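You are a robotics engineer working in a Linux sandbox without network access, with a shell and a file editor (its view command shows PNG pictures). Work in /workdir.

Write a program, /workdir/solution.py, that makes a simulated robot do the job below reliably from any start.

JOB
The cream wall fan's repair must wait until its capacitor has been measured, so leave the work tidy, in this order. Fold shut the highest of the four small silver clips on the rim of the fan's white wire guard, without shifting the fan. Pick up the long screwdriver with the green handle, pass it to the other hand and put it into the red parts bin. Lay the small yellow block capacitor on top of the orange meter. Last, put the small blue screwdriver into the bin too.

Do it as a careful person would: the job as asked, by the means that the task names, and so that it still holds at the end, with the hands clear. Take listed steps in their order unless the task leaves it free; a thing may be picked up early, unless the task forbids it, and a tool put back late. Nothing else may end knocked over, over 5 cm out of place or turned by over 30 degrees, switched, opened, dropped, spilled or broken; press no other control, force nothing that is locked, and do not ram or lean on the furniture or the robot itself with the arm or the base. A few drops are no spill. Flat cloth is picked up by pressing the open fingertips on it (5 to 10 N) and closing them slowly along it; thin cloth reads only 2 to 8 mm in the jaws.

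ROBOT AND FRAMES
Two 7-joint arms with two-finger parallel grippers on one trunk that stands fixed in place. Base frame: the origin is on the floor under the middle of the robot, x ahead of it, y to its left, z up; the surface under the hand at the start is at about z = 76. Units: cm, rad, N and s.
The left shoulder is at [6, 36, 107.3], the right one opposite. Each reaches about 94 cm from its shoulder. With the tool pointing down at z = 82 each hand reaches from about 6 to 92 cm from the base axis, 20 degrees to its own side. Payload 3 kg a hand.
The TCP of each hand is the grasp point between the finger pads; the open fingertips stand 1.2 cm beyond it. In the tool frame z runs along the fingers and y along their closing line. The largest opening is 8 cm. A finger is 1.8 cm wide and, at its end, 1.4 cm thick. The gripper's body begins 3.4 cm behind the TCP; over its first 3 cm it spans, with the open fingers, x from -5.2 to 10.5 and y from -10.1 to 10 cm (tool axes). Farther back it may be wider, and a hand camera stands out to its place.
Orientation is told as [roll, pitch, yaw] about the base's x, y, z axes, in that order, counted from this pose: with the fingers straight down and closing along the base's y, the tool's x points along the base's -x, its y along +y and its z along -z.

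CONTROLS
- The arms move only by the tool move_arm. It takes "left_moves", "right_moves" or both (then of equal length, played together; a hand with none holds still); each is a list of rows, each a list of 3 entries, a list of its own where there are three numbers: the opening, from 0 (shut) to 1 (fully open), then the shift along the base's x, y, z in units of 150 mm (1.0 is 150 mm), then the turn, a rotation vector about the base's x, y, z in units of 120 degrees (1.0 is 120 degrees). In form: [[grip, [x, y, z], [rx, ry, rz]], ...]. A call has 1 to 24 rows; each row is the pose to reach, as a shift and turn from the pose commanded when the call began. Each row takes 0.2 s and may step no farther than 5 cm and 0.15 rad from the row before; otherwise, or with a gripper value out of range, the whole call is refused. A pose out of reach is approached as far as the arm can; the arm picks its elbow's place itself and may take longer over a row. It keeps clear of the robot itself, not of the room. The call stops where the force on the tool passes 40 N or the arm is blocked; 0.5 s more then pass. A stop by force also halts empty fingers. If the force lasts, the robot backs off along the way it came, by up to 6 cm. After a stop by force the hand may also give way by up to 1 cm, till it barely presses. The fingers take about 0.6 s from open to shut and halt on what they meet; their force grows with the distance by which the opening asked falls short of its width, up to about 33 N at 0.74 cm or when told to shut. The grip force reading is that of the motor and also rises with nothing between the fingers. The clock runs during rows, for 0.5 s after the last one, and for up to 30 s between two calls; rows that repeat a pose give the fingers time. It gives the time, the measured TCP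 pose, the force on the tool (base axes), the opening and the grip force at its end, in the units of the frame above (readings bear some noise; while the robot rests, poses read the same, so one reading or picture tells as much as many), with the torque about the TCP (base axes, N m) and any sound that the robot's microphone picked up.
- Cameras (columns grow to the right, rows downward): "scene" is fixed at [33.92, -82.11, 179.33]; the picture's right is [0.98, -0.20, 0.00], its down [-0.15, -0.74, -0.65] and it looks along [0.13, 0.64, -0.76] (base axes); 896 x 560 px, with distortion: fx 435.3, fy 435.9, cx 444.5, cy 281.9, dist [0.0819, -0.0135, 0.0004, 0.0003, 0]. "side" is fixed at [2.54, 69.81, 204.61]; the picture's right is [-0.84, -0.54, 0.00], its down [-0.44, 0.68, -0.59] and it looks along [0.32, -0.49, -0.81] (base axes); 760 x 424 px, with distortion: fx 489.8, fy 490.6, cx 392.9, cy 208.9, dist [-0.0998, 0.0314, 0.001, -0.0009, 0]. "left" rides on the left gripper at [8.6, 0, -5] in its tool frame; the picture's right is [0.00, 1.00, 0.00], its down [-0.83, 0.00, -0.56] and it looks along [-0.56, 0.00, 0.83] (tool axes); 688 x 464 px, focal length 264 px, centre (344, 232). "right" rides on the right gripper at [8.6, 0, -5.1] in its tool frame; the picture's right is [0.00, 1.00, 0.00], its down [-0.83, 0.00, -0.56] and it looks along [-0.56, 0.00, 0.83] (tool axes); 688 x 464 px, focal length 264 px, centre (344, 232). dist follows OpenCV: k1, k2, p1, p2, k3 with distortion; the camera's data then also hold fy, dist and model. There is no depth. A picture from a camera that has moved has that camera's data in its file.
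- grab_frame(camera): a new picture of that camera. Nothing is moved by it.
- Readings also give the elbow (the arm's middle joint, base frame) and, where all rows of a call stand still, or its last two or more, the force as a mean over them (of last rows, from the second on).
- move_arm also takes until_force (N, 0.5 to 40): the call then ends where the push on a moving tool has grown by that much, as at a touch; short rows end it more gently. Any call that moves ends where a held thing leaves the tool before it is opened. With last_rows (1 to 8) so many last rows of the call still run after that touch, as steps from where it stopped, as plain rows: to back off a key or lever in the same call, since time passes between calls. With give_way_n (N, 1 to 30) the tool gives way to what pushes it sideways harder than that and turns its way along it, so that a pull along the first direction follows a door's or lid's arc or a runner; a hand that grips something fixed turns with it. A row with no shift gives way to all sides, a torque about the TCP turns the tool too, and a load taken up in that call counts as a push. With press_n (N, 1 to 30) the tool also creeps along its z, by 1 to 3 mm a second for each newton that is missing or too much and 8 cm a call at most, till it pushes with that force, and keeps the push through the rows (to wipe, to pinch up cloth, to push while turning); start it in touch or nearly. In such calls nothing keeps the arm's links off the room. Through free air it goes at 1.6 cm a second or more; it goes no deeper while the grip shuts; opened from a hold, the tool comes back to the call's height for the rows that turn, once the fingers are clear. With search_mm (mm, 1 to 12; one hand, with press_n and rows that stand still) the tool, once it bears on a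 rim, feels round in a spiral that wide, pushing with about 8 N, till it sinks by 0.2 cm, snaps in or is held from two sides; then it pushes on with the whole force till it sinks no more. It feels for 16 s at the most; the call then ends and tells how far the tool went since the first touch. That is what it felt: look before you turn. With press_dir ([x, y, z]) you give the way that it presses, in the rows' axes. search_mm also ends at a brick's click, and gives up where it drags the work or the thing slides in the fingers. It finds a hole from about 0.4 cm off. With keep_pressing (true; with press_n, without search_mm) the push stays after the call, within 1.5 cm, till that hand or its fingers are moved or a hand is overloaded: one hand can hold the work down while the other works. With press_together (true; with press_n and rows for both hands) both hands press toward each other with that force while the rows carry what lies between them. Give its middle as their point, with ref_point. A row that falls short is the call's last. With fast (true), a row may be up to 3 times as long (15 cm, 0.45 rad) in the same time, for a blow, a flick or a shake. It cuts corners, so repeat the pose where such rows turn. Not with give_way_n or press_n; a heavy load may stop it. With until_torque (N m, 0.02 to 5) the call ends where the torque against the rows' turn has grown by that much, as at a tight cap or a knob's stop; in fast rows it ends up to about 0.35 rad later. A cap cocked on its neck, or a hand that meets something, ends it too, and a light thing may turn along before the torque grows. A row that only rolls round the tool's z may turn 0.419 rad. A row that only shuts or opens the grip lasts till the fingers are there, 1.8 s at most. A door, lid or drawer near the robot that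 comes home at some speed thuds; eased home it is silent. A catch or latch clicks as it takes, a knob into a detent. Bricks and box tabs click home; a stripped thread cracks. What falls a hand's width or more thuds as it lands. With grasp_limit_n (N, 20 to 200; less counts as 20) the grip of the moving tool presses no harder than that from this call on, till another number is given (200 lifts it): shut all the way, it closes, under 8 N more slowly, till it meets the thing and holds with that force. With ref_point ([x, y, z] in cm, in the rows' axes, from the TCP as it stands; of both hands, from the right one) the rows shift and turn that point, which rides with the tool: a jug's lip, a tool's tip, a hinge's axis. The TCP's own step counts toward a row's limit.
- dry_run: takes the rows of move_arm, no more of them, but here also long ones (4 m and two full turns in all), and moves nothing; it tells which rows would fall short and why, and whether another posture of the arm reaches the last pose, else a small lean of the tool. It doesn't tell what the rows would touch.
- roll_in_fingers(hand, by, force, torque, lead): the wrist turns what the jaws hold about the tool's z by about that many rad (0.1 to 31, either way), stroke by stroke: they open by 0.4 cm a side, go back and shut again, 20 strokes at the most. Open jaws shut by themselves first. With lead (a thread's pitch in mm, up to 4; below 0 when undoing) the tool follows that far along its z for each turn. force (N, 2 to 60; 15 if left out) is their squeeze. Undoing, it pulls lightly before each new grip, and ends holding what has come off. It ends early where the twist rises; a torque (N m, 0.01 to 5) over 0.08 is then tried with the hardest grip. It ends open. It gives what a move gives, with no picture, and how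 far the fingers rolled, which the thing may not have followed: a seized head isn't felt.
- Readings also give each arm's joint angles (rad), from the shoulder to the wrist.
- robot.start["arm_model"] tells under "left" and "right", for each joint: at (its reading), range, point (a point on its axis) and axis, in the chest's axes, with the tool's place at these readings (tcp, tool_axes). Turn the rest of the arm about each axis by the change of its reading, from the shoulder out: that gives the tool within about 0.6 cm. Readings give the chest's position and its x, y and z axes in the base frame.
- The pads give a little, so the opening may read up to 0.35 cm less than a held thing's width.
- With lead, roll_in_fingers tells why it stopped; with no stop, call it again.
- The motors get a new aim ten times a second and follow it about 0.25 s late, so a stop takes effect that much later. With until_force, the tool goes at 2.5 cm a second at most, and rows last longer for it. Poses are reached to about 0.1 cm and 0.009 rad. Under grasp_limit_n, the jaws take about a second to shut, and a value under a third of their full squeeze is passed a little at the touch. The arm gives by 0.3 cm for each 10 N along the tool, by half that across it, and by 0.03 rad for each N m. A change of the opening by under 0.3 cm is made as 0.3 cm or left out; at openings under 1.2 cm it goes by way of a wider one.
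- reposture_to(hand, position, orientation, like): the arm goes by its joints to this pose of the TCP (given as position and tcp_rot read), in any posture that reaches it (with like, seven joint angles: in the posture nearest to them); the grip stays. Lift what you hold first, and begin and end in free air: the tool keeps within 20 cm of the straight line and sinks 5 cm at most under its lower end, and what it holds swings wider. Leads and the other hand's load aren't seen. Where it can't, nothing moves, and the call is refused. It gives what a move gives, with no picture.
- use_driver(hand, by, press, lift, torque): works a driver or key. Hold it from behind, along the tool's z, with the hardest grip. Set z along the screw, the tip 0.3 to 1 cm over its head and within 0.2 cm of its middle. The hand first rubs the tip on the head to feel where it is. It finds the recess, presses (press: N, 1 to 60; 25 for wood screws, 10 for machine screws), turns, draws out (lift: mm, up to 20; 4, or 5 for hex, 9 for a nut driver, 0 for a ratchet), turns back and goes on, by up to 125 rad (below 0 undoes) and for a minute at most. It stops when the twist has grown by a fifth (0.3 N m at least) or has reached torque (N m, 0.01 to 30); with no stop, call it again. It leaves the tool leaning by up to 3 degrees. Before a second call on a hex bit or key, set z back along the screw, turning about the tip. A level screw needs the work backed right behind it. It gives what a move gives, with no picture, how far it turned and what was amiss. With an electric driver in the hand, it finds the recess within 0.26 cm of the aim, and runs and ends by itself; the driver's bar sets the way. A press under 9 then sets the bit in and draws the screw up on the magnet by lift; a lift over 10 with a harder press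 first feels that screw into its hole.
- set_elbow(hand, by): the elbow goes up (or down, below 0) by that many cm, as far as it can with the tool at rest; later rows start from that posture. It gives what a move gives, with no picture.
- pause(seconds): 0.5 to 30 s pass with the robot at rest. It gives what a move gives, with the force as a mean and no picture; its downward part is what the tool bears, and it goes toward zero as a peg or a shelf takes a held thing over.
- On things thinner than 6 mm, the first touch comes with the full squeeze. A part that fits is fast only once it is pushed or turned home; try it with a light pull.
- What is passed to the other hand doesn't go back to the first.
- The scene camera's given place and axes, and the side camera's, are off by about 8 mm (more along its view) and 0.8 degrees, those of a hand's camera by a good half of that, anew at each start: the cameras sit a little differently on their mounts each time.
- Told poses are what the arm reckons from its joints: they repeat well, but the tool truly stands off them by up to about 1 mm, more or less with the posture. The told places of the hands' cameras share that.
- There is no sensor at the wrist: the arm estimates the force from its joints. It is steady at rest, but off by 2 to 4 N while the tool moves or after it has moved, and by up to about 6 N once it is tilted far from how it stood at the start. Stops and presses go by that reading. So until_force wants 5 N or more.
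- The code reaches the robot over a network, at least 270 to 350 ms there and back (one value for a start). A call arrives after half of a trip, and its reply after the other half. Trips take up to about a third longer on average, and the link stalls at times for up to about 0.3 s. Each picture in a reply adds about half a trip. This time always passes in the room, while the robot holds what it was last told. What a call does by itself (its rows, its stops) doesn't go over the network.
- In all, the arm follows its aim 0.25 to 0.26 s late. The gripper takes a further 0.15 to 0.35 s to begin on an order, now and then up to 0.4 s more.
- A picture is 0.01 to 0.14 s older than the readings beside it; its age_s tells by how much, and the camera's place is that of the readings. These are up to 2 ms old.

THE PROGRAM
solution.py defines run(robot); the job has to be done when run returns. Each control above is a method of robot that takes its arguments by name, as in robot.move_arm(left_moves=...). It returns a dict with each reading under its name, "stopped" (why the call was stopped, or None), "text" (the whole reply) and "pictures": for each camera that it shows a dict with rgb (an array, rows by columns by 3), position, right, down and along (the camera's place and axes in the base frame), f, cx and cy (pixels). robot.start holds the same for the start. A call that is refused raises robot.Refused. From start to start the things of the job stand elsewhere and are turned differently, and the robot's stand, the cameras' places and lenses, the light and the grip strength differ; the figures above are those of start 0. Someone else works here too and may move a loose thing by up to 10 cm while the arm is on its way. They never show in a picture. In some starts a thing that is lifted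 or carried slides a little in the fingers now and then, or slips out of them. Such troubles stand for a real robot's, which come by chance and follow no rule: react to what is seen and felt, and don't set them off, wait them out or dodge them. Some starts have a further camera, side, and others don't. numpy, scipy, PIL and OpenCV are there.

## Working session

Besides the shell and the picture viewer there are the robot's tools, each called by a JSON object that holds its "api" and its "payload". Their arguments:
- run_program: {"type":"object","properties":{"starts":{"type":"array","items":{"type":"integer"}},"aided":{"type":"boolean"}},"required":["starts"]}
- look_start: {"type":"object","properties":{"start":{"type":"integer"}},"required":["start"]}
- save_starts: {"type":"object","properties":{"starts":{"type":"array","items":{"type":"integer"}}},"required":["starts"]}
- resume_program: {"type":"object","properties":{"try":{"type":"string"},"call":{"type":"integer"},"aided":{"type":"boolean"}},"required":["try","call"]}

Start 0 reads:
clock: 0.0
left_position: [54.86, 25.33, 128.45]
left_tcp_rot: [0.0, 0.002, 0.002]
left_wrist_force: [0.0, 0.0, 0.0]
left_moment: [0.0, 0.0, 0.0]
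left_grip_width: 8.0
left_finger_force: 0.1
left_joint angles: [0.099, -0.162, 0.101, 1.703, 0.016, 1.6, 0.202]
left_elbow: [8.91, 34.9, 139.79]
right_position: [50.98, -21.71, 128.83]
right_tcp_rot: [0.0, 0.0, 0.0]
right_wrist_force: [0.0, 0.0, 0.0]
right_moment: [0.0, 0.0, 0.0]
right_grip_width: 8.0
right_finger_force: 0.1
right_joint angles: [0.108, -0.25, 0.168, 1.78, 0.04, 1.607, 0.272]
right_elbow: [5.91, -34.59, 139.88]
chest position: [0.01, -0.01, 107.3]
chest axes: [[1.0, -0.0002, 0.0], [0.0002, 1.0, 0.0], [0.0, 0.0, 1.0]]
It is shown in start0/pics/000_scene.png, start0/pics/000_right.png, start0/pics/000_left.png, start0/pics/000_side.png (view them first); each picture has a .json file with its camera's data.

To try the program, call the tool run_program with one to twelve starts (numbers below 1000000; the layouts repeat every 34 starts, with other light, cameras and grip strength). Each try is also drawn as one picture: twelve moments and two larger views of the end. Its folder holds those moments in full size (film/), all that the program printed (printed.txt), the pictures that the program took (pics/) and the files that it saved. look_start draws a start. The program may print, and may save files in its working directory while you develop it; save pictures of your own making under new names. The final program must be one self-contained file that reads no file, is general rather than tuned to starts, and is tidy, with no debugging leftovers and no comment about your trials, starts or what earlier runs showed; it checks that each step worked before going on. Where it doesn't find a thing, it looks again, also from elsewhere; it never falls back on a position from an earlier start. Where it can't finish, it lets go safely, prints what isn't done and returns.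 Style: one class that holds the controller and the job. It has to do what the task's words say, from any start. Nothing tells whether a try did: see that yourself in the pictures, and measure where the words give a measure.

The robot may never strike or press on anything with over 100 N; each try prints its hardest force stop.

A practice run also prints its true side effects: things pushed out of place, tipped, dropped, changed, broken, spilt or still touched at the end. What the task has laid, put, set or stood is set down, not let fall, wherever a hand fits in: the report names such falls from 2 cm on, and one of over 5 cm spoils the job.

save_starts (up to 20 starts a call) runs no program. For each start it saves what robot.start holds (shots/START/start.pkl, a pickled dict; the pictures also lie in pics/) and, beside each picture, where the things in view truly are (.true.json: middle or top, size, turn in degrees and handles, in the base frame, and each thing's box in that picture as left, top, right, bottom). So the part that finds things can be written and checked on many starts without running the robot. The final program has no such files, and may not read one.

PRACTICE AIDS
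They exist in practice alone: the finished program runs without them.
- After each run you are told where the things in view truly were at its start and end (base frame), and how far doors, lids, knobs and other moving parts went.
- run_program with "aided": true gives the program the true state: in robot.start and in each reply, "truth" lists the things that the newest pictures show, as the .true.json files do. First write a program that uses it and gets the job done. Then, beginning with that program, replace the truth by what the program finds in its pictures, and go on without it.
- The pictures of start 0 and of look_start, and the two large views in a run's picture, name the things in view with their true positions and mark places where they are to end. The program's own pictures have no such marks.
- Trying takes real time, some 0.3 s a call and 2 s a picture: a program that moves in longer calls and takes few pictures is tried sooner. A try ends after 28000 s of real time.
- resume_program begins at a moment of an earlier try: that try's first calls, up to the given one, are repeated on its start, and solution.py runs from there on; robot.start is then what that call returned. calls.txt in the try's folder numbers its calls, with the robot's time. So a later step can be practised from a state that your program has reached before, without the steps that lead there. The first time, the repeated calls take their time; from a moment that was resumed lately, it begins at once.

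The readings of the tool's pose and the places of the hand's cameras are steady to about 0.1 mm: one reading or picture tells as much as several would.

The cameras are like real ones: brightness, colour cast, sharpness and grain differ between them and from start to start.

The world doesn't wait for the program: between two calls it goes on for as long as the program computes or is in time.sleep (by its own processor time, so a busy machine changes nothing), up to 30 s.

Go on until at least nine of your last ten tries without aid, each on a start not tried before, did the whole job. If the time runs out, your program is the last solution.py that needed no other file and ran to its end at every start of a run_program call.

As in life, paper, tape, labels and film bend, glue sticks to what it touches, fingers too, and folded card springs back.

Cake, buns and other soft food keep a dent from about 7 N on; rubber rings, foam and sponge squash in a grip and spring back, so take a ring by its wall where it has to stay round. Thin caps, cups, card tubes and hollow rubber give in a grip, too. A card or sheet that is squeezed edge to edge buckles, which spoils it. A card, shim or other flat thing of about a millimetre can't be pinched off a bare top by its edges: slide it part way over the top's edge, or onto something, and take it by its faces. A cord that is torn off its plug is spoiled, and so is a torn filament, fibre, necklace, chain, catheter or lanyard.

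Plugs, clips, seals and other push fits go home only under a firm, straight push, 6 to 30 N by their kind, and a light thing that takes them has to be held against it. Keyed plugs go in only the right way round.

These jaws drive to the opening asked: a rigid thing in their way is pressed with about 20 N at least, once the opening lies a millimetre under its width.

```bash
cd /workdir; ls -laR . | head -50; for f in start0/pics/*.json; do echo $f; cat $f; echo; done; nproc; free -g; python3 -c "import cv2, scipy, numpy; print(cv2.__version__, scipy.__version__, numpy.__version__)"; python3 --version
```

```text
.:
total 16
drwxr-xr-x  4 agent agent 4096 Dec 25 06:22 .
drwxr-xr-x 22 root  root  4096 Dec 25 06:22 ..
drwxr-xr-x  2 agent agent 4096 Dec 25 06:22 pics
drwxr-xr-x  3 agent agent 4096 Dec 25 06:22 start0

./pics:
total 8
drwxr-xr-x 2 agent agent 4096 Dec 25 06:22 .
drwxr-xr-x 4 agent agent 4096 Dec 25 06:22 ..

./start0:
total 12
drwxr-xr-x 3 agent agent 4096 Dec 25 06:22 .
drwxr-xr-x 4 agent agent 4096 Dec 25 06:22 ..
drwxr-xr-x 2 agent agent 4096 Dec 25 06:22 pics

./start0/pics:
total 2148
drwxr-xr-x 2 agent agent   4096 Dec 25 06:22 .
drwxr-xr-x 3 agent agent   4096 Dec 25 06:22 ..
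-rw-r--r-- 1 agent agent    193 Jan  1  1970 000_left.json
-rw-r--r-- 1 agent agent 450918 Jan  1  1970 000_left.png
-rw-r--r-- 1 agent agent    193 Jan  1  1970 000_right.json
-rw-r--r-- 1 agent agent 490335 Jan  1  1970 000_right.png
-rw-r--r-- 1 agent agent    275 Jan  1  1970 000_scene.json
-rw-r--r-- 1 agent agent 737820 Jan  1  1970 000_scene.png
-rw-r--r-- 1 agent agent    273 Jan  1  1970 000_side.json
-rw-r--r-- 1 agent agent 484729 Jan  1  1970 000_side.png
start0/pics/000_left.json
{"position": [46.27, 25.33, 133.58], "right": [0.0001, 1.0, 0.0009], "down": [0.8276, -0.0006, 0.5614], "along": [0.5614, 0.0006, -0.8276], "f": 264.3, "cx": 344.0, "cy": 232.0, "age_s": 0.053}
start0/pics/000_right.json
{"position": [42.31, -21.69, 133.93], "right": [0.0007, 1.0, 0.0007], "down": [0.8274, -0.001, 0.5616], "along": [0.5616, 0.0001, -0.8274], "f": 264.3, "cx": 344.0, "cy": 232.0, "age_s": 0.025}
start0/pics/000_scene.json
{"position": [33.92, -82.11, 179.33], "right": [0.9805, -0.1965, 0.0], "down": [-0.1486, -0.7415, -0.6543], "along": [0.1286, 0.6415, -0.7562], "f": 435.3, "cx": 444.5, "cy": 281.9, "fy": 435.9, "dist": [0.0819, -0.0135, 0.0004, 0.0003, 0], "model": "radial", "age_s": 0.038}
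start0/pics/000_side.json
{"position": [2.54, 69.81, 204.61], "right": [-0.8396, -0.5432, 0.0], "down": [-0.4396, 0.6795, -0.5873], "along": [0.319, -0.4931, -0.8094], "f": 489.8, "cx": 392.9, "cy": 208.9, "fy": 490.6, "dist": [-0.0998, 0.0314, 0.001, -0.0009, 0], "model": "radial", "age_s": 0.076}
2
               total        used        free      shared  buff/cache   available
Mem:               3           0           3           0           0           3
Swap:              0           0           0
4.12.0 1.16.1 2.3.5
Python 3.13.15
```

View /workdir/start0/pics/000_scene.png

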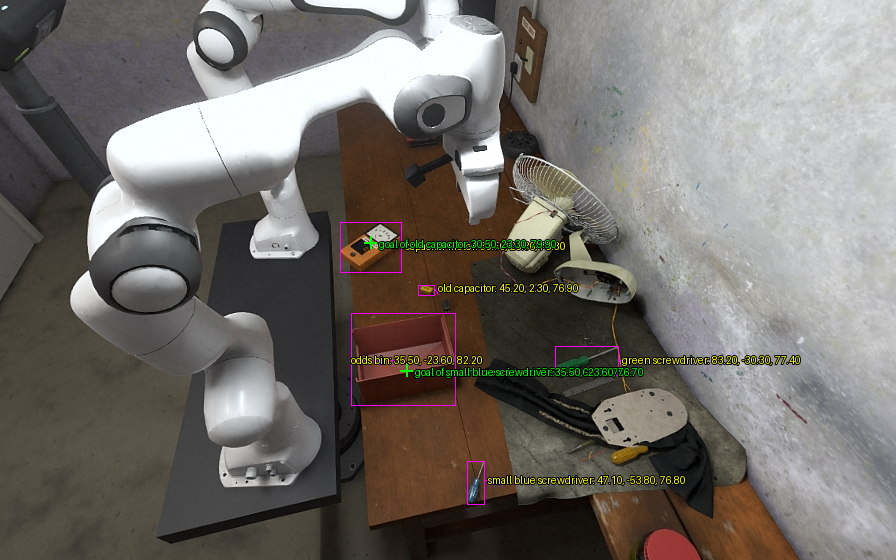

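View /workdir/start0/pics/000_right.png

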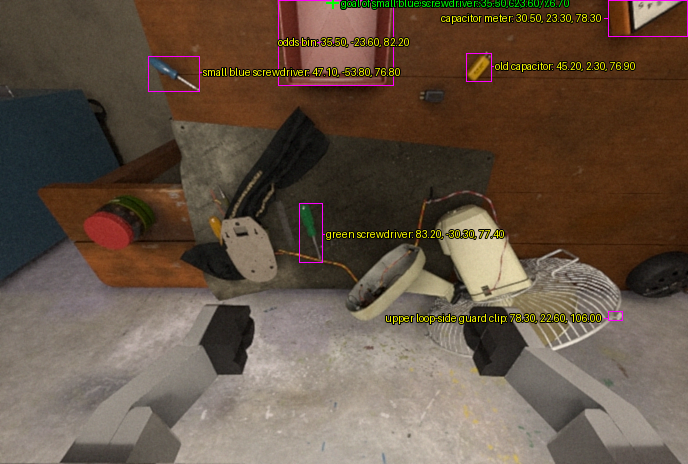

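View /workdir/start0/pics/000_left.png

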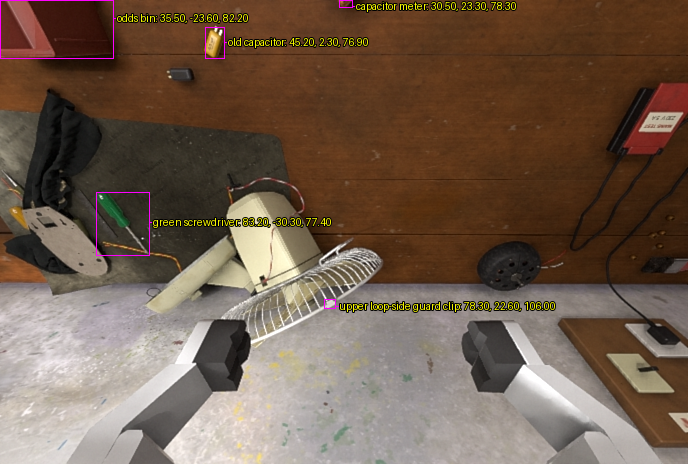

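View /workdir/start0/pics/000_side.png

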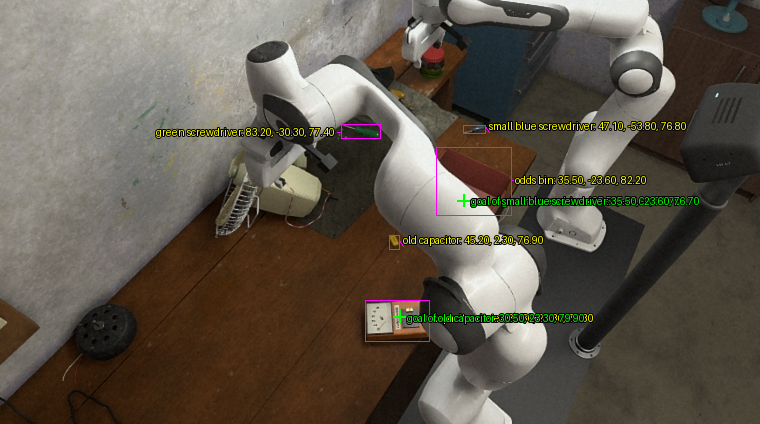

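{"api": "save_starts", "payload": {"starts": [0,1,2,3,4,5,6,7,8,9,10,11,12,13,14,15,16,17,18,19]}}

```text
shots/0: start.pkl, pics/000_scene.true.json, pics/000_right.true.json, pics/000_left.true.json, pics/000_side.true.json
shots/1: start.pkl, pics/000_scene.true.json, pics/000_right.true.json, pics/000_left.true.json, pics/000_side.true.json
shots/2: start.pkl, pics/000_scene.true.json, pics/000_right.true.json, pics/000_left.true.json, pics/000_side.true.json
shots/3: start.pkl, pics/000_scene.true.json, pics/000_right.true.json, pics/000_left.true.json, pics/000_side.true.json
shots/4: start.pkl, pics/000_scene.true.json, pics/000_right.true.json, pics/000_left.true.json, pics/000_side.true.json
shots/5: start.pkl, pics/000_scene.true.json, pics/000_right.true.json, pics/000_left.true.json, pics/000_side.true.json
shots/6: start.pkl, pics/000_scene.true.json, pics/000_right.true.json, pics/000_left.true.json, pics/000_side.true.json
shots/7: start.pkl, pics/000_scene.true.json, pics/000_right.true.json, pics/000_left.true.json, pics/000_side.true.json
shots/8: start.pkl, pics/000_scene.true.json, pics/000_right.true.json, pics/000_left.true.json, pics/000_side.true.json
shots/9: start.pkl, pics/000_scene.true.json, pics/000_right.true.json, pics/000_left.true.json, pics/000_side.true.json
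shots/10: start.pkl, pics/000_scene.true.json, pics/000_right.true.json, pics/000_left.true.json, pics/000_side.true.json
shots/11: start.pkl, pics/000_scene.true.json, pics/000_right.true.json, pics/000_left.true.json, pics/000_side.true.json
shots/12: start.pkl, pics/000_scene.true.json, pics/000_right.true.json, pics/000_left.true.json, pics/000_side.true.json
shots/13: start.pkl, pics/000_scene.true.json, pics/000_right.true.json, pics/000_left.true.json, pics/000_side.true.json
shots/14: start.pkl, pics/000_scene.true.json, pics/000_right.true.json, pics/000_left.true.json, pics/000_side.true.json
shots/15: start.pkl, pics/000_scene.true.json, pics/000_right.true.json, pics/000_left.true.json, pics/000_side.true.json
shots/16: start.pkl, pics/000_scene.true.json, pics/000_right.true.json, pics/000_left.true.json, pics/000_side.true.json
shots/17: start.pkl, pics/000_scene.true.json, pics/000_right.true.json, pics/000_left.true.json, pics/000_side.true.json
shots/18: start.pkl, pics/000_scene.true.json, pics/000_right.true.json, pics/000_left.true.json, pics/000_side.true.json
shots/19: start.pkl, pics/000_scene.true.json, pics/000_right.true.json, pics/000_left.true.json, pics/000_side.true.json
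```

```bash
cd /workdir; ls shots/0 shots/0/pics; for c in scene left right side; do cat shots/0/pics/000_$c.true.json; echo; done; python3 -c "
import pickle
d=pickle.load(open('shots/0/start.pkl','rb'))
for k,v in d.items():
    if k=='pictures':
        for c,p in v.items(): print(c,{a:(b if a!='rgb' else b.shape) for a,b in p.items()})
    else: print(k,repr(v))
"
```

```text
shots/0:
pics
start.pkl

shots/0/pics:
000_left.json
000_left.png
000_left.true.json
000_right.json
000_right.png
000_right.true.json
000_scene.json
000_scene.png
000_scene.true.json
000_side.json
000_side.png
000_side.true.json
{"time_s": 0.0, "things": [{"name": "upper loop-side guard clip", "centre": [78.3, 22.6, 106.0], "handles": [[78.0, 22.7, 106.2]], "moves": "turns", "axis": [0.11, -0.83, 0.54], "pivot": [79.0, 22.5, 105.7], "now": 80.0, "shut_open": [0.0, 80.0]}, {"name": "green screwdriver", "centre": [83.2, -30.3, 77.4], "size": [18.8, 2.4, 2.4], "yaw": 11.0, "tilt": 0, "foot_top_z": [76.2, 78.6], "box": [555, 346, 618, 375]}, {"name": "odds bin", "centre": [35.5, -23.6, 82.2], "size": [15.0, 23.5, 12.5], "yaw": -90.0, "tilt": 0, "foot_top_z": [76.0, 88.5], "handles": [[24.0, -23.7, 82.5]], "box": [351, 313, 455, 405]}, {"name": "old capacitor", "centre": [45.2, 2.3, 76.9], "size": [4.5, 2.0, 1.8], "yaw": 146.0, "tilt": 0, "foot_top_z": [76.0, 77.8], "box": [418, 285, 434, 295]}, {"name": "capacitor meter", "centre": [30.5, 23.3, 78.3], "size": [10.0, 18.0, 4.6], "yaw": -54.0, "tilt": 0, "foot_top_z": [76.0, 80.6], "box": [340, 222, 401, 272]}, {"name": "small blue screwdriver", "centre": [47.1, -53.8, 76.8], "size": [8.8, 1.6, 1.6], "yaw": 56.0, "tilt": 0, "foot_top_z": [76.0, 77.6], "box": [467, 461, 484, 504]}]}
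{"time_s": 0.0, "things": [{"name": "upper loop-side guard clip", "centre": [78.3, 22.6, 106.0], "handles": [[78.0, 22.7, 106.2]], "moves": "turns", "axis": [0.11, -0.83, 0.54], "pivot": [79.0, 22.5, 105.7], "now": 80.0, "shut_open": [0.0, 80.0], "box": [324, 299, 335, 308]}, {"name": "green screwdriver", "centre": [83.2, -30.3, 77.4], "size": [18.8, 2.4, 2.4], "yaw": 11.0, "tilt": 0, "foot_top_z": [76.2, 78.6], "box": [96, 192, 149, 255]}, {"name": "odds bin", "centre": [35.5, -23.6, 82.2], "size": [15.0, 23.5, 12.5], "yaw": -90.0, "tilt": 0, "foot_top_z": [76.0, 88.5], "handles": [[24.0, -23.7, 82.5]], "box": [0, 0, 113, 58]}, {"name": "old capacitor", "centre": [45.2, 2.3, 76.9], "size": [4.5, 2.0, 1.8], "yaw": 146.0, "tilt": 0, "foot_top_z": [76.0, 77.8], "box": [205, 27, 224, 58]}, {"name": "capacitor meter", "centre": [30.5, 23.3, 78.3], "size": [10.0, 18.0, 4.6], "yaw": -54.0, "tilt": 0, "foot_top_z": [76.0, 80.6], "box": [339, 0, 352, 7]}, {"name": "small blue screwdriver", "centre": [47.1, -53.8, 76.8], "size": [8.8, 1.6, 1.6], "yaw": 56.0, "tilt": 0, "foot_top_z": [76.0, 77.6]}]}
{"time_s": 0.0, "things": [{"name": "upper loop-side guard clip", "centre": [78.3, 22.6, 106.0], "handles": [[78.0, 22.7, 106.2]], "moves": "turns", "axis": [0.11, -0.83, 0.54], "pivot": [79.0, 22.5, 105.7], "now": 80.0, "shut_open": [0.0, 80.0], "box": [608, 311, 622, 320]}, {"name": "green screwdriver", "centre": [83.2, -30.3, 77.4], "size": [18.8, 2.4, 2.4], "yaw": 11.0, "tilt": 0, "foot_top_z": [76.2, 78.6], "box": [299, 203, 322, 262]}, {"name": "odds bin", "centre": [35.5, -23.6, 82.2], "size": [15.0, 23.5, 12.5], "yaw": -90.0, "tilt": 0, "foot_top_z": [76.0, 88.5], "handles": [[24.0, -23.7, 82.5]], "box": [278, 0, 393, 85]}, {"name": "old capacitor", "centre": [45.2, 2.3, 76.9],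 "size": [4.5, 2.0, 1.8], "yaw": 146.0, "tilt": 0, "foot_top_z": [76.0, 77.8], "box": [466, 53, 491, 81]}, {"name": "capacitor meter", "centre": [30.5, 23.3, 78.3], "size": [10.0, 18.0, 4.6], "yaw": -54.0, "tilt": 0, "foot_top_z": [76.0, 80.6], "box": [608, 0, 687, 36]}, {"name": "small blue screwdriver", "centre": [47.1, -53.8, 76.8], "size": [8.8, 1.6, 1.6], "yaw": 56.0, "tilt": 0, "foot_top_z": [76.0, 77.6], "box": [148, 56, 199, 91]}]}
{"time_s": 0.0, "things": [{"name": "upper loop-side guard clip", "centre": [78.3, 22.6, 106.0], "handles": [[78.0, 22.7, 106.2]], "moves": "turns", "axis": [0.11, -0.83, 0.54], "pivot": [79.0, 22.5, 105.7], "now": 80.0, "shut_open": [0.0, 80.0]}, {"name": "green screwdriver", "centre": [83.2, -30.3, 77.4], "size": [18.8, 2.4, 2.4], "yaw": 11.0, "tilt": 0, "foot_top_z": [76.2, 78.6], "box": [341, 124, 380, 138]}, {"name": "odds bin", "centre": [35.5, -23.6, 82.2], "size": [15.0, 23.5, 12.5], "yaw": -90.0, "tilt": 0, "foot_top_z": [76.0, 88.5], "handles": [[24.0, -23.7, 82.5]], "box": [436, 147, 511, 215]}, {"name": "old capacitor", "centre": [45.2, 2.3, 76.9], "size": [4.5, 2.0, 1.8], "yaw": 146.0, "tilt": 0, "foot_top_z": [76.0, 77.8], "box": [389, 235, 399, 249]}, {"name": "capacitor meter", "centre": [30.5, 23.3, 78.3], "size": [10.0, 18.0, 4.6], "yaw": -54.0, "tilt": 0, "foot_top_z": [76.0, 80.6], "box": [365, 300, 429, 341]}, {"name": "small blue screwdriver", "centre": [47.1, -53.8, 76.8], "size": [8.8, 1.6, 1.6], "yaw": 56.0, "tilt": 0, "foot_top_z": [76.0, 77.6], "box": [463, 125, 485, 133]}]}
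stopped None
text 'clock: 0.0\nleft_position: [54.86, 25.33, 128.45]\nleft_tcp_rot: [0.0, 0.002, 0.002]\nleft_wrist_force: [0.0, 0.0, 0.0]\nleft_moment: [0.0, 0.0, 0.0]\nleft_grip_width: 8.0\nleft_finger_force: 0.1\nleft_joint angles: [0.099, -0.162, 0.101, 1.703, 0.016, 1.6, 0.202]\nleft_elbow: [8.91, 34.9, 139.79]\nright_position: [50.98, -21.71, 128.83]\nright_tcp_rot: [0.0, 0.0, 0.0]\nright_wrist_force: [0.0, 0.0, 0.0]\nright_moment: [0.0, 0.0, 0.0]\nright_grip_width: 8.0\nright_finger_force: 0.1\nright_joint angles: [0.108, -0.25, 0.168, 1.78, 0.04, 1.607, 0.272]\nright_elbow: [5.91, -34.59, 139.88]\nchest position: [0.01, -0.01, 107.3]\nchest axes: [[1.0, -0.0002, 0.0], [0.0002, 1.0, 0.0], [0.0, 0.0, 1.0]]'
clock 0.0
left_position [54.86, 25.33, 128.45]
left_tcp_rot [0.0, 0.002, 0.002]
left_wrist_force [0.0, 0.0, 0.0]
left_moment [0.0, 0.0, 0.0]
left_grip_width 8.0
left_finger_force 0.1
left_joint angles [0.099, -0.162, 0.101, 1.703, 0.016, 1.6, 0.202]
left_elbow [8.91, 34.9, 139.79]
right_position [50.98, -21.71, 128.83]
right_tcp_rot [0.0, 0.0, 0.0]
right_wrist_force [0.0, 0.0, 0.0]
right_moment [0.0, 0.0, 0.0]
right_grip_width 8.0
right_finger_force 0.1
right_joint angles [0.108, -0.25, 0.168, 1.78, 0.04, 1.607, 0.272]
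right_elbow [5.91, -34.59, 139.88]
chest position [0.01, -0.01, 107.3]
chest axes [[1.0, -0.0002, 0.0], [0.0002, 1.0, 0.0], [0.0, 0.0, 1.0]]
scene {'position': array([ 33.92, -82.11, 179.33]), 'right': array([ 0.9805, -0.1965,  0.    ]), 'down': array([-0.1486, -0.7415, -0.6543]), 'along': array([ 0.1286,  0.6415, -0.7562]), 'f': 435.3, 'cx': 444.5, 'cy': 281.9, 'fy': 435.9, 'dist': array([ 0.0819, -0.0135,  0.0004,  0.0003,  0.    ]), 'model': 'radial', 'age_s': 0.038, 'rgb': (560, 896, 3)}
right {'position': array([ 42.31, -21.69, 133.93]), 'right': array([7.e-04, 1.e+00, 7.e-04]), 'down': array([ 0.8274, -0.001 ,  0.5616]), 'along': array([ 5.616e-01,  1.000e-04, -8.274e-01]), 'f': 264.3, 'cx': 344.0, 'cy': 232.0, 'age_s': 0.025, 'rgb': (464, 688, 3)}
left {'position': array([ 46.27,  25.33, 133.58]), 'right': array([1.e-04, 1.e+00, 9.e-04]), 'down': array([ 8.276e-01, -6.000e-04,  5.614e-01]), 'along': array([ 5.614e-01,  6.000e-04, -8.276e-01]), 'f': 264.3, 'cx': 344.0, 'cy': 232.0, 'age_s': 0.053, 'rgb': (464, 688, 3)}
side {'position': array([  2.54,  69.81, 204.61]), 'right': array([-0.8396, -0.5432,  0.    ]), 'down': array([-0.4396,  0.6795, -0.5873]), 'along': array([ 0.319 , -0.4931, -0.8094]), 'f': 489.8, 'cx': 392.9, 'cy': 208.9, 'fy': 490.6, 'dist': array([-0.0998,  0.0314,  0.001 , -0.0009,  0.    ]), 'model': 'radial', 'age_s': 0.076, 'rgb': (424, 760, 3)}
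arm_model {'left': {'at': [0.10018, -0.16162, 0.10193, 1.70274, 0.01658, 1.60064, 0.20281], 'range': [[-2.86234, 2.86234], [-1.72788, 1.72788], [-2.86234, 2.86234], [0.10472, 3.03687], [-2.86234, 2.86234], [-0.57596, 3.12414], [-3.64774, 2.07694]], 'point': [[6.0, 36.0, 0.0], [6.0, 36.0, 0.0], [0.94, 36.51, 31.19], [8.92, 34.86, 32.51], [46.27, 27.1, 41.86], [46.27, 27.1, 41.86], [54.88, 25.34, 31.15]], 'axis': [[0.0, 0.0, -1.0], [0.1001, 0.995, 0.0], [0.1601, -0.0161, -0.987], [0.1994, 0.9798, 0.0164], [-0.9794, 0.1999, -0.0289], [0.1999, 0.9798, -0.0002], [0.001, 0.0, 1.0]], 'slides': [False, False, False, False, False, False, False], 'tcp': [54.87, 25.34, 21.15], 'tool_axes': [[-1.0, -0.0015, 0.001], [-0.0015, 1.0, 0.0], [-0.001, 0.0, -1.0]]}, 'right': {'at': [0.10891, -0.24941, 0.16685, 1.78076, 0.04084, 1.60762, 0.27157], 'range': [[-2.86234, 2.86234], [-1.72788, 1.72788], [-2.86234, 2.86234], [0.10472, 3.03687], [-2.86234, 2.86234], [-0.57596, 3.12414], [-3.64774, 2.07694]], 'point': [[6.0, -36.0, 0.0], [6.0, -36.0, 0.0], [-1.75, -36.85, 30.62], [5.93, -34.63, 32.63], [42.52, -24.07, 42.25], [42.52, -24.07, 42.25], [50.99, -21.7, 31.54]], 'axis': [[0.0, 0.0, 1.0], [-0.1087, 0.9941, 0.0], [-0.2454, -0.0268, 0.9691], [-0.2672, 0.9628, -0.041], [0.9626, 0.2687, 0.036], [-0.2689, 0.9632, -0.0002], [-0.0006, -0.0004, -1.0]], 'slides': [False, False, False, False, False, False, False], 'tcp': [50.98, -21.71, 21.54], 'tool_axes': [[-1.0, -0.0007, 0.0006], [-0.0007, 1.0, -0.0004], [-0.0006, -0.0004, -1.0]]}}
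```

{"api": "save_starts", "payload": {"starts": [20,21,22,23,24,25,26,27,28,29,30,31,32,33]}}

```text
shots/20: start.pkl, pics/000_scene.true.json, pics/000_right.true.json, pics/000_left.true.json, pics/000_side.true.json
shots/21: start.pkl, pics/000_scene.true.json, pics/000_right.true.json, pics/000_left.true.json, pics/000_side.true.json
shots/22: start.pkl, pics/000_scene.true.json, pics/000_right.true.json, pics/000_left.true.json, pics/000_side.true.json
shots/23: start.pkl, pics/000_scene.true.json, pics/000_right.true.json, pics/000_left.true.json, pics/000_side.true.json
shots/24: start.pkl, pics/000_scene.true.json, pics/000_right.true.json, pics/000_left.true.json, pics/000_side.true.json
shots/25: start.pkl, pics/000_scene.true.json, pics/000_right.true.json, pics/000_left.true.json, pics/000_side.true.json
shots/26: start.pkl, pics/000_scene.true.json, pics/000_right.true.json, pics/000_left.true.json, pics/000_side.true.json
shots/27: start.pkl, pics/000_scene.true.json, pics/000_right.true.json, pics/000_left.true.json, pics/000_side.true.json
shots/28: start.pkl, pics/000_scene.true.json, pics/000_right.true.json, pics/000_left.true.json, pics/000_side.true.json
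shots/29: start.pkl, pics/000_scene.true.json, pics/000_right.true.json, pics/000_left.true.json, pics/000_side.true.json
shots/30: start.pkl, pics/000_scene.true.json, pics/000_right.true.json, pics/000_left.true.json, pics/000_side.true.json
shots/31: start.pkl, pics/000_scene.true.json, pics/000_right.true.json, pics/000_left.true.json, pics/000_side.true.json
shots/32: start.pkl, pics/000_scene.true.json, pics/000_right.true.json, pics/000_left.true.json, pics/000_side.true.json
shots/33: start.pkl, pics/000_scene.true.json, pics/000_right.true.json, pics/000_left.true.json, pics/000_side.true.json
```

```bash
cd /workdir; cat > summ.py <<'E'
import json,pickle,glob,os,sys
for s in sorted(int(x) for x in os.listdir('shots')):
    d=pickle.load(open(f'shots/{s}/start.pkl','rb'))
    T={}
    for f in glob.glob(f'shots/{s}/pics/*.true.json'):
        for t in json.load(open(f))['things']: T[t['name']]=t
    print(s,list(d['pictures']),d['left_position'],d['right_position'],d['chest position'],d['pictures']['scene']['position'])
    for n,t in T.items():
        if 'clip' in n: print('    ',n,t['centre'],t['handles'],t['axis'],t['pivot'],t['now'],t['shut_open'])
        else: print('    ',n,t['centre'],t['yaw'],t['tilt'],t['size'],t['foot_top_z'])
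E
python3 summ.py
```

```text
0 ['scene', 'right', 'left', 'side'] [54.86, 25.33, 128.45] [50.98, -21.71, 128.83] [0.01, -0.01, 107.3] [ 33.92 -82.11 179.33]
     upper loop-side guard clip [78.3, 22.6, 106.0] [[78.0, 22.7, 106.2]] [0.11, -0.83, 0.54] [79.0, 22.5, 105.7] 80.0 [0.0, 80.0]
     green screwdriver [83.2, -30.3, 77.4] 11.0 0 [18.8, 2.4, 2.4] [76.2, 78.6]
     odds bin [35.5, -23.6, 82.2] -90.0 0 [15.0, 23.5, 12.5] [76.0, 88.5]
     old capacitor [45.2, 2.3, 76.9] 146.0 0 [4.5, 2.0, 1.8] [76.0, 77.8]
     capacitor meter [30.5, 23.3, 78.3] -54.0 0 [10.0, 18.0, 4.6] [76.0, 80.6]
     small blue screwdriver [47.1, -53.8, 76.8] 56.0 0 [8.8, 1.6, 1.6] [76.0, 77.6]
1 ['scene', 'right', 'left', 'side'] [50.91, 34.48, 127.08] [48.41, -3.13, 120.67] [0.0, 0.01, 107.31] [ 31.67 -58.84 189.41]
     upper loop-side guard clip [83.3, 37.7, 106.0] [[83.0, 37.7, 106.2]] [0.11, -0.83, 0.54] [84.0, 37.5, 105.7] 80.0 [0.0, 80.0]
     green screwdriver [88.2, -15.2, 77.4] 11.0 0 [18.8, 2.4, 2.4] [76.2, 78.6]
     odds bin [43.9, -10.3, 82.2] -17.0 0 [15.0, 23.5, 12.5] [76.0, 88.5]
     old capacitor [50.3, 12.4, 76.9] -33.0 0 [4.5, 2.0, 1.8] [76.0, 77.8]
     capacitor meter [40.2, 25.3, 78.3] -52.0 0 [10.0, 18.0, 4.6] [76.0, 80.6]
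     small blue screwdriver [34.2, -39.7, 76.8] -24.0 0 [8.8, 1.6, 1.6] [76.0, 77.6]
2 ['scene', 'right', 'left', 'side'] [55.97, 38.67, 126.2] [47.24, -11.16, 125.71] [-0.01, 0.0, 107.32] [ 85.84 -52.62 185.24]
     upper loop-side guard clip [83.3, 37.6, 106.0] [[83.0, 37.7, 106.2]] [0.11, -0.83, 0.54] [84.0, 37.5, 105.7] 80.0 [0.0, 80.0]
     green screwdriver [88.2, -15.3, 77.4] 11.0 0 [18.8, 2.4, 2.4] [76.2, 78.6]
     odds bin [38.6, -18.1, 82.2] -74.0 0 [15.0, 23.5, 12.5] [76.0, 88.5]
     old capacitor [47.5, -2.6, 76.9] -177.0 0 [4.5, 2.0, 1.8] [76.0, 77.8]
     capacitor meter [33.2, 33.6, 78.3] 14.0 0 [10.0, 18.0, 4.6] [76.0, 80.6]
     small blue screwdriver [46.8, -38.2, 76.8] 105.0 0 [8.8, 1.6, 1.6] [76.0, 77.6]
3 ['scene', 'right', 'left', 'side'] [49.19, 29.08, 121.69] [54.86, -15.29, 123.94] [0.03, -0.0, 107.29] [ 68.61  79.78 155.06]
     upper loop-side guard clip [78.3, 32.6, 106.0] [[78.0, 32.7, 106.2]] [0.11, -0.83, 0.54] [79.0, 32.5, 105.7] 80.0 [0.0, 80.0]
     green screwdriver [83.2, -20.3, 77.4] 11.0 0 [18.8, 2.4, 2.4] [76.2, 78.6]
     odds bin [38.8, -17.0, 82.2] 27.0 0 [15.0, 23.5, 12.5] [76.0, 88.5]
     old capacitor [28.9, 3.6, 76.9] 47.0 0 [4.5, 2.0, 1.8] [76.0, 77.8]
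     capacitor meter [32.0, 15.0, 78.3] 108.0 0 [10.0, 18.0, 4.6] [76.0, 80.6]
     small blue screwdriver [44.5, -37.2, 76.8] 4.0 0 [8.8, 1.6, 1.6] [76.0, 77.6]Traceback (most recent call last):
  File "/workdir/summ.py", line 10, in <module>
    else: print('    ',n,t['centre'],t['yaw'],t['tilt'],t['size'],t['foot_top_z'])
                                     ~^^^^^^^
KeyError: 'yaw'
```

```bash
cd /workdir; cat > summ.py <<'E'
import json,pickle,glob,os,sys
for s in sorted(int(x) for x in os.listdir('shots')):
    d=pickle.load(open(f'shots/{s}/start.pkl','rb'))
    T={}
    for f in glob.glob(f'shots/{s}/pics/*.true.json'):
        for t in json.load(open(f))['things']: T[t['name']]=t
    print(s,len(d['pictures']),d['left_position'],d['right_position'],d['pictures']['scene']['position'])
    out=[]
    for n,t in T.items():
        if 'clip' in n: out.append(f"{n[:12]} {t['pivot']} {t['axis']} {t['now']}")
        else: out.append(f"{n[:7]} {t['centre']} {t.get('yaw')}"+(f" tilt {t['tilt']}" if t.get('tilt') else ''))
    print('    ',' | '.join(out))
E
python3 summ.py; grep -L '"yaw": 11' shots/*/pics/000_scene.true.json | head
```

```text
0 4 [54.86, 25.33, 128.45] [50.98, -21.71, 128.83] [ 33.92 -82.11 179.33]
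     upper loop-s [79.0, 22.5, 105.7] [0.11, -0.83, 0.54] 80.0 | green s [83.2, -30.3, 77.4] 11.0 | odds bi [35.5, -23.6, 82.2] -90.0 | old cap [45.2, 2.3, 76.9] 146.0 | capacit [30.5, 23.3, 78.3] -54.0 | small b [47.1, -53.8, 76.8] 56.0
1 4 [50.91, 34.48, 127.08] [48.41, -3.13, 120.67] [ 31.67 -58.84 189.41]
     upper loop-s [84.0, 37.5, 105.7] [0.11, -0.83, 0.54] 80.0 | green s [88.2, -15.2, 77.4] 11.0 | odds bi [43.9, -10.3, 82.2] -17.0 | old cap [50.3, 12.4, 76.9] -33.0 | capacit [40.2, 25.3, 78.3] -52.0 | small b [34.2, -39.7, 76.8] -24.0
2 4 [55.97, 38.67, 126.2] [47.24, -11.16, 125.71] [ 85.84 -52.62 185.24]
     upper loop-s [84.0, 37.5, 105.7] [0.11, -0.83, 0.54] 80.0 | green s [88.2, -15.3, 77.4] 11.0 | odds bi [38.6, -18.1, 82.2] -74.0 | old cap [47.5, -2.6, 76.9] -177.0 | capacit [33.2, 33.6, 78.3] 14.0 | small b [46.8, -38.2, 76.8] 105.0
3 4 [49.19, 29.08, 121.69] [54.86, -15.29, 123.94] [ 68.61  79.78 155.06]
     upper loop-s [79.0, 32.5, 105.7] [0.11, -0.83, 0.54] 80.0 | green s [83.2, -20.3, 77.4] 11.0 | odds bi [38.8, -17.0, 82.2] 27.0 | old cap [28.9, 3.6, 76.9] 47.0 | capacit [32.0, 15.0, 78.3] 108.0 | small b [44.5, -37.2, 76.8] 4.0 | meter t [38.9, 17.2, 79.8] None
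4 4 [48.01, 32.71, 122.37] [51.23, -13.48, 124.31] [ 19.98  83.7  151.08]
     upper loop-s [79.0, 32.5, 105.7] [0.11, -0.83, 0.54] 80.0 | green s [83.2, -20.3, 77.4] 11.0 | odds bi [29.6, -20.5, 82.2] -5.0 | old cap [42.5, 0.8, 76.9] -170.0 | capacit [28.6, 10.2, 78.3] -9.0 | small b [46.6, -20.4, 76.8] 15.0
5 4 [44.86, 31.69, 127.47] [55.12, -17.38, 125.23] [ 91.81  41.13 186.48]
     upper loop-s [89.0, 32.5, 105.7] [0.11, -0.83, 0.54] 80.0 | green s [93.2, -20.3, 77.4] 11.0 | odds bi [43.0, -17.9, 82.2] 27.0 | old cap [53.6, 3.6, 76.9] 40.0 | capacit [44.7, 21.6, 78.3] 156.0 | small b [36.6, -39.5, 76.8] -90.0
6 4 [57.44, 31.36, 122.76] [47.15, -11.51, 129.38] [ 97.84  42.17 186.4 ]
     upper loop-s [89.0, 32.5, 105.7] [0.11, -0.83, 0.54] 80.0 | green s [93.2, -20.2, 77.4] 11.0 | odds bi [42.6, -7.5, 82.2] 177.0 | old cap [58.7, -12.6, 76.9] -57.0 | capacit [46.6, 21.9, 78.3] 146.0 | small b [36.6, -38.9, 76.8] 29.0 | meter t [50.6, 27.9, 79.8] None
7 4 [55.41, 38.17, 130.39] [46.54, -13.79, 130.55] [ 87.29 -41.51 185.07]
     upper loop-s [74.0, 32.5, 105.7] [0.11, -0.83, 0.54] 80.0 | green s [78.2, -20.2, 77.4] 11.0 | odds bi [31.8, -18.2, 82.2] 101.0 | old cap [23.9, 4.7, 76.9] 72.0 | capacit [41.6, 31.0, 78.3] 64.0 | small b [37.9, -44.6, 76.8] 143.0
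8 4 [44.78, 40.53, 119.91] [54.35, -5.22, 119.93] [ 87.46 -80.69 162.67]
     upper loop-s [89.0, 42.5, 105.7] [0.11, -0.83, 0.54] 80.0 | green s [93.2, -10.3, 77.4] 11.0 | odds bi [46.3, -1.7, 82.2] 8.0 | old cap [39.2, 26.7, 76.9] -167.0 | capacit [41.1, 37.4, 78.3] 68.0 | small b [40.5, -33.2, 76.8] 21.0 | meter t [47.8, 34.7, 79.8] None
9 4 [58.29, 30.73, 129.33] [53.84, -12.15, 123.09] [ 34.3  -69.69 177.03]
     upper loop-s [84.0, 27.5, 105.7] [0.11, -0.83, 0.54] 80.0 | green s [88.2, -25.2, 77.4] 11.0 | odds bi [37.0, -32.2, 82.2] 14.0 | old cap [38.5, -11.8, 76.9] -51.0 | capacit [49.2, 20.2, 78.3] -17.0 | small b [53.8, -21.6, 76.8] 59.0
10 4 [45.33, 23.97, 126.97] [61.76, -23.44, 127.44] [ 74.52  73.68 161.92]
     upper loop-s [79.0, 27.5, 105.7] [0.11, -0.83, 0.54] 80.0 | green s [83.2, -25.3, 77.4] 11.0 | odds bi [31.5, -22.0, 82.2] -10.0 | old cap [25.1, -3.9, 76.9] -117.0 | capacit [37.0, 16.8, 78.3] 14.0 | small b [48.8, -33.9, 76.8] 87.0
11 4 [47.55, 37.47, 128.04] [55.86, -4.31, 123.41] [ 88.86  76.76 152.94]
     upper loop-s [79.0, 32.5, 105.7] [0.11, -0.83, 0.54] 80.0 | green s [83.2, -20.3, 77.4] 11.0 | odds bi [34.2, -2.3, 82.2] 107.0 | old cap [26.3, 14.0, 76.9] 152.0 | capacit [40.9, 29.1, 78.3] 161.0 | small b [44.5, -34.9, 76.8] 54.0
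12 4 [57.54, 38.31, 124.08] [48.17, -6.14, 120.82] [ 28.94  80.3  151.39]
     upper loop-s [79.0, 32.5, 105.7] [0.11, -0.83, 0.54] 80.0 | green s [83.2, -20.2, 77.4] 11.0 | odds bi [39.1, -14.4, 82.2] -85.0 | old cap [35.1, 0.3, 76.9] 38.0 | capacit [45.2, 30.4, 78.3] -60.0 | small b [44.4, -38.1, 76.8] 85.0
13 4 [53.11, 35.14, 122.45] [48.24, -4.95, 127.52] [ 62.1  -89.01 160.89]
     upper loop-s [89.0, 32.5, 105.7] [0.11, -0.83, 0.54] 80.0 | green s [93.2, -20.2, 77.4] 11.0 | odds bi [45.3, -13.3, 82.2] -157.0 | old cap [39.2, 23.9, 76.9] -17.0 | capacit [45.5, 37.7, 78.3] 44.0 | small b [36.0, -39.8, 76.8] -88.0 | meter t [50.5, 32.5, 79.8] None
14 4 [56.19, 37.56, 125.41] [55.93, -2.15, 123.22] [ 77.29 -64.59 184.34]
     upper loop-s [84.0, 37.5, 105.7] [0.11, -0.83, 0.54] 80.0 | green s [88.2, -15.2, 77.4] 11.0 | odds bi [44.0, -17.1, 82.2] -89.0 | old cap [31.5, 14.2, 76.9] 105.0 | capacit [45.0, 42.6, 78.3] 29.0 | small b [33.2, -36.4, 76.8] 90.0
15 4 [46.97, 33.17, 124.68] [47.72, -9.01, 119.66] [ 59.33 -72.72 172.27]
     upper loop-s [79.0, 32.5, 105.7] [0.11, -0.83, 0.54] 80.0 | green s [83.2, -20.3, 77.4] 11.0 | odds bi [43.0, -21.0, 82.2] -5.0 | old cap [25.7, 6.2, 76.9] -146.0 | capacit [30.6, 29.0, 78.3] 38.0 | small b [29.8, -25.0, 76.8] -62.0
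16 4 [40.26, 40.22, 122.59] [48.46, 1.72, 123.24] [ 82.65  89.6  155.35]
     upper loop-s [79.0, 37.5, 105.7] [0.11, -0.83, 0.54] 80.0 | green s [83.2, -15.3, 77.4] 11.0 | odds bi [29.6, -0.5, 82.2] -179.0 | old cap [31.7, 15.6, 76.9] 112.0 | capacit [43.7, 37.7, 78.3] 111.0 | small b [41.9, -19.4, 76.8] 44.0 | meter n [40.8, 35.1, 79.8] None | meter t [50.4, 40.3, 79.8] None
17 4 [56.72, 31.94, 121.73] [60.58, -14.22, 125.88] [ 82.61 -96.59 197.11]
     upper loop-s [79.0, 27.5, 105.7] [0.11, -0.83, 0.54] 80.0 | green s [83.2, -25.2, 77.4] 11.0 | odds bi [33.3, -16.2, 82.2] -154.0 | old cap [27.9, 7.4, 76.9] 159.0 | capacit [42.0, 27.5, 78.3] 178.0 | small b [44.3, -39.4, 76.8] 42.0 | meter t [42.2, 34.7, 79.8] None
18 4 [53.1, 30.31, 129.93] [56.47, -22.75, 124.16] [ 10.67 -86.06 159.39]
     upper loop-s [79.0, 22.5, 105.7] [0.11, -0.83, 0.54] 80.0 | green s [83.2, -30.3, 77.4] 11.0 | odds bi [34.8, -19.5, 82.2] -178.0 | old cap [25.6, -3.2, 76.9] -167.0 | capacit [35.5, 26.7, 78.3] 90.0 | small b [33.4, -42.9, 76.8] -84.0
19 4 [55.55, 28.71, 121.98] [55.7, -17.36, 129.85] [ 76.13 -79.57 158.97]
     upper loop-s [79.0, 32.5, 105.7] [0.11, -0.83, 0.54] 80.0 | green s [83.2, -20.3, 77.4] 11.0 | odds bi [37.0, -15.0, 82.2] 0.0 | old cap [47.3, -8.7, 76.9] -106.0 | capacit [40.5, 10.4, 78.3] 0.0 | small b [35.5, -34.6, 76.8] 43.0 | red mot [75.5, 20.3, 83.2] None
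20 4 [44.01, 42.99, 123.26] [48.04, -6.64, 122.58] [ 53.95 -78.06 165.39]
     upper loop-s [79.0, 32.5, 105.7] [0.11, -0.83, 0.54] 80.0 | green s [83.2, -20.3, 77.4] 11.0 | odds bi [38.8, -3.5, 82.2] 177.0 | old cap [29.2, 25.7, 76.9] -89.0 | capacit [37.6, 40.9, 78.3] 158.0 | small b [39.5, -40.5, 76.8] -96.0 | meter t [40.3, 47.6, 79.8] None | meter n [37.5, 37.0, 79.8] None
21 4 [54.3, 32.09, 124.46] [59.85, -20.97, 128.72] [ 48.75 -81.64 174.74]
     upper loop-s [84.0, 27.5, 105.7] [0.11, -0.83, 0.54] 80.0 | green s [88.2, -25.3, 77.4] 11.0 | odds bi [39.7, -22.8, 82.2] 92.0 | old cap [47.9, -2.5, 76.9] -33.0 | capacit [36.2, 19.3, 78.3] 18.0 | small b [33.1, -47.9, 76.8] -119.0
22 4 [47.64, 34.42, 120.78] [54.08, -13.84, 129.57] [ 77.56  63.5  187.32]
     upper loop-s [84.0, 32.5, 105.7] [0.11, -0.83, 0.54] 80.0 | green s [88.2, -20.3, 77.4] 11.0 | odds bi [42.7, -17.9, 82.2] 122.0 | old cap [43.0, -1.8, 76.9] 170.0 | capacit [45.8, 37.3, 78.3] -3.0 | small b [31.7, -41.2, 76.8] -158.0 | meter t [45.4, 30.1, 79.8] None
23 4 [49.56, 46.4, 120.41] [51.97, -11.23, 120.47] [ 86.15 -60.3  176.91]
     upper loop-s [84.0, 32.5, 105.7] [0.11, -0.83, 0.54] 80.0 | green s [88.2, -20.3, 77.4] 11.0 | odds bi [40.1, -7.9, 82.2] -159.0 | old cap [30.3, 24.3, 76.9] 110.0 | capacit [41.7, 31.9, 78.3] 21.0 | small b [48.1, -31.8, 76.8] -83.0
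24 4 [47.82, 39.93, 126.64] [51.24, -3.3, 124.12] [  11.84 -117.15  171.24]
     upper loop-s [79.0, 37.5, 105.7] [0.11, -0.83, 0.54] 80.0 | green s [83.2, -15.3, 77.4] 11.0 | odds bi [36.5, -14.4, 82.2] -24.0 | old cap [26.4, 20.6, 76.9] 130.0 | capacit [42.7, 31.3, 78.3] 49.0 | small b [29.7, -40.0, 76.8] 171.0
25 4 [44.01, 31.43, 129.93] [55.67, -5.87, 123.3] [ 76.65 117.2  181.34]
     upper loop-s [84.0, 32.5, 105.7] [0.11, -0.83, 0.54] 80.0 | green s [88.2, -20.3, 77.4] 11.0 | odds bi [40.4, -17.8, 82.2] -23.0 | old cap [50.3, 4.7, 76.9] -69.0 | capacit [52.8, 41.5, 78.3] -84.0 | small b [37.7, -42.3, 76.8] -160.0
26 4 [47.98, 40.45, 122.28] [63.74, -17.2, 120.91] [ 59.67 -67.09 177.61]
     upper loop-s [79.0, 32.5, 105.7] [0.11, -0.83, 0.54] 80.0 | green s [83.2, -20.3, 77.4] 11.0 | odds bi [36.1, -12.4, 82.2] -78.0 | old cap [48.9, 16.2, 76.9] 96.0 | capacit [35.6, 20.3, 78.3] 42.0 | small b [41.4, -38.7, 76.8] -8.0 | brown s [92.0, -5.6, 91.4] None | black w [93.4, -9.4, 90.3] None
27 4 [59.48, 33.9, 122.8] [61.95, -15.93, 125.16] [ 43.11  51.04 185.01]
     upper loop-s [79.0, 32.5, 105.7] [0.11, -0.83, 0.54] 80.0 | green s [83.2, -20.3, 77.4] 11.0 | odds bi [33.5, -20.8, 82.2] 122.0 | old cap [36.7, -1.6, 76.9] -108.0 | capacit [33.1, 22.6, 78.3] -32.0 | small b [46.4, -40.4, 76.8] 59.0 | fan rot [90.8, 25.5, 92.5] None | red mot [75.5, 20.3, 83.2] None
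28 4 [48.19, 38.2, 127.46] [60.34, -3.67, 119.55] [  9.92  83.06 161.94]
     upper loop-s [89.0, 42.5, 105.7] [0.11, -0.83, 0.54] 80.0 | green s [93.2, -10.3, 77.4] 11.0 | odds bi [50.2, -8.5, 82.2] 166.0 | old cap [53.1, 11.6, 76.9] -70.0 | capacit [51.0, 43.5, 78.3] -120.0 | small b [39.7, -33.7, 76.8] 70.0
29 4 [53.59, 34.93, 126.12] [54.49, -8.19, 124.43] [ 98.16 -74.5  216.83]
     upper loop-s [94.0, 37.5, 105.7] [0.11, -0.83, 0.54] 80.0 | green s [98.2, -15.3, 77.4] 11.0 | odds bi [54.1, -17.5, 82.2] -91.0 | old cap [48.1, 9.6, 76.9] 81.0 | capacit [47.6, 27.5, 78.3] -16.0 | small b [46.5, -37.9, 76.8] 98.0
30 4 [45.61, 24.63, 124.71] [47.86, -7.92, 128.57] [ 84.06 -77.19 162.58]
     upper loop-s [79.0, 27.5, 105.7] [0.11, -0.83, 0.54] 80.0 | green s [83.2, -25.3, 77.4] 11.0 | odds bi [33.8, -15.7, 82.2] 17.0 | old cap [41.8, 1.7, 76.9] 152.0 | capacit [37.7, 20.0, 78.3] -143.0 | small b [42.7, -38.0, 76.8] -69.0
31 4 [44.07, 43.43, 120.66] [48.58, 0.98, 128.84] [ 73.48 -75.08 167.21]
     upper loop-s [74.0, 37.5, 105.7] [0.11, -0.83, 0.54] 80.0 | green s [78.2, -15.3, 77.4] 11.0 | odds bi [32.4, -13.5, 82.2] 3.0 | old cap [42.0, 19.6, 76.9] -125.0 | capacit [27.8, 42.9, 78.3] 177.0 | small b [43.4, -37.9, 76.8] 56.0 | meter t [28.1, 50.1, 79.8] None
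32 4 [58.08, 34.14, 130.53] [48.04, -6.94, 130.49] [ 68.82 -62.49 180.72]
     upper loop-s [74.0, 27.5, 105.7] [0.11, -0.83, 0.54] 80.0 | green s [78.2, -25.2, 77.4] 11.0 | odds bi [30.0, -17.8, 82.2] 73.0 | old cap [35.0, -0.6, 76.9] 89.0 | capacit [39.9, 39.3, 78.3] 102.0 | small b [31.6, -39.1, 76.8] 134.0
33 4 [49.51, 35.87, 127.25] [47.44, -10.22, 124.56] [  27.62 -113.68  172.07]
     upper loop-s [94.0, 37.5, 105.7] [0.11, -0.83, 0.54] 80.0 | green s [98.2, -15.2, 77.4] 11.0 | odds bi [46.5, -5.9, 82.2] 166.0 | old cap [52.4, 16.3, 76.9] -114.0 | capacit [63.7, 27.0, 78.3] -166.0 | small b [39.5, -28.4, 76.8] 90.0
```

```bash
cd /workdir; mkdir -p v; cat > mont.py <<'E'
import sys,cv2,numpy as np
def mont(files,cols,out,scale=1.0,labels=None):
    ims=[cv2.imread(f) if isinstance(f,str) else f for f in files]
    ims=[cv2.resize(i,None,fx=scale,fy=scale,interpolation=cv2.INTER_AREA if scale<1 else cv2.INTER_CUBIC) for i in ims]
    h=max(i.shape[0] for i in ims);w=max(i.shape[1] for i in ims)
    rows=(len(ims)+cols-1)//cols
    M=np.zeros((rows*h,cols*w,3),np.uint8)
    for k,i in enumerate(ims):
        r,c=divmod(k,cols);M[r*h:r*h+i.shape[0],c*w:c*w+i.shape[1]]=i
        if labels: cv2.putText(M,str(labels[k]),(c*w+4,r*h+16),0,0.55,(0,255,255),2)
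    cv2.imwrite(out,M)
E
python3 -c "
from mont import *
mont([f'shots/{s}/pics/000_scene.png' for s in range(1,10)],3,'v/a.png',0.7,list(range(1,10)))
mont([f'shots/{s}/pics/000_left.png' for s in range(1,10)],3,'v/b.png',0.9,list(range(1,10)))
im=cv2.imread('shots/0/pics/000_left.png')[200:380,200:420]
im2=cv2.imread('shots/0/pics/000_right.png')[220:400,440:660]
mont([im,im2],2,'v/c.png',4)
"
```

```text
(no output)
```

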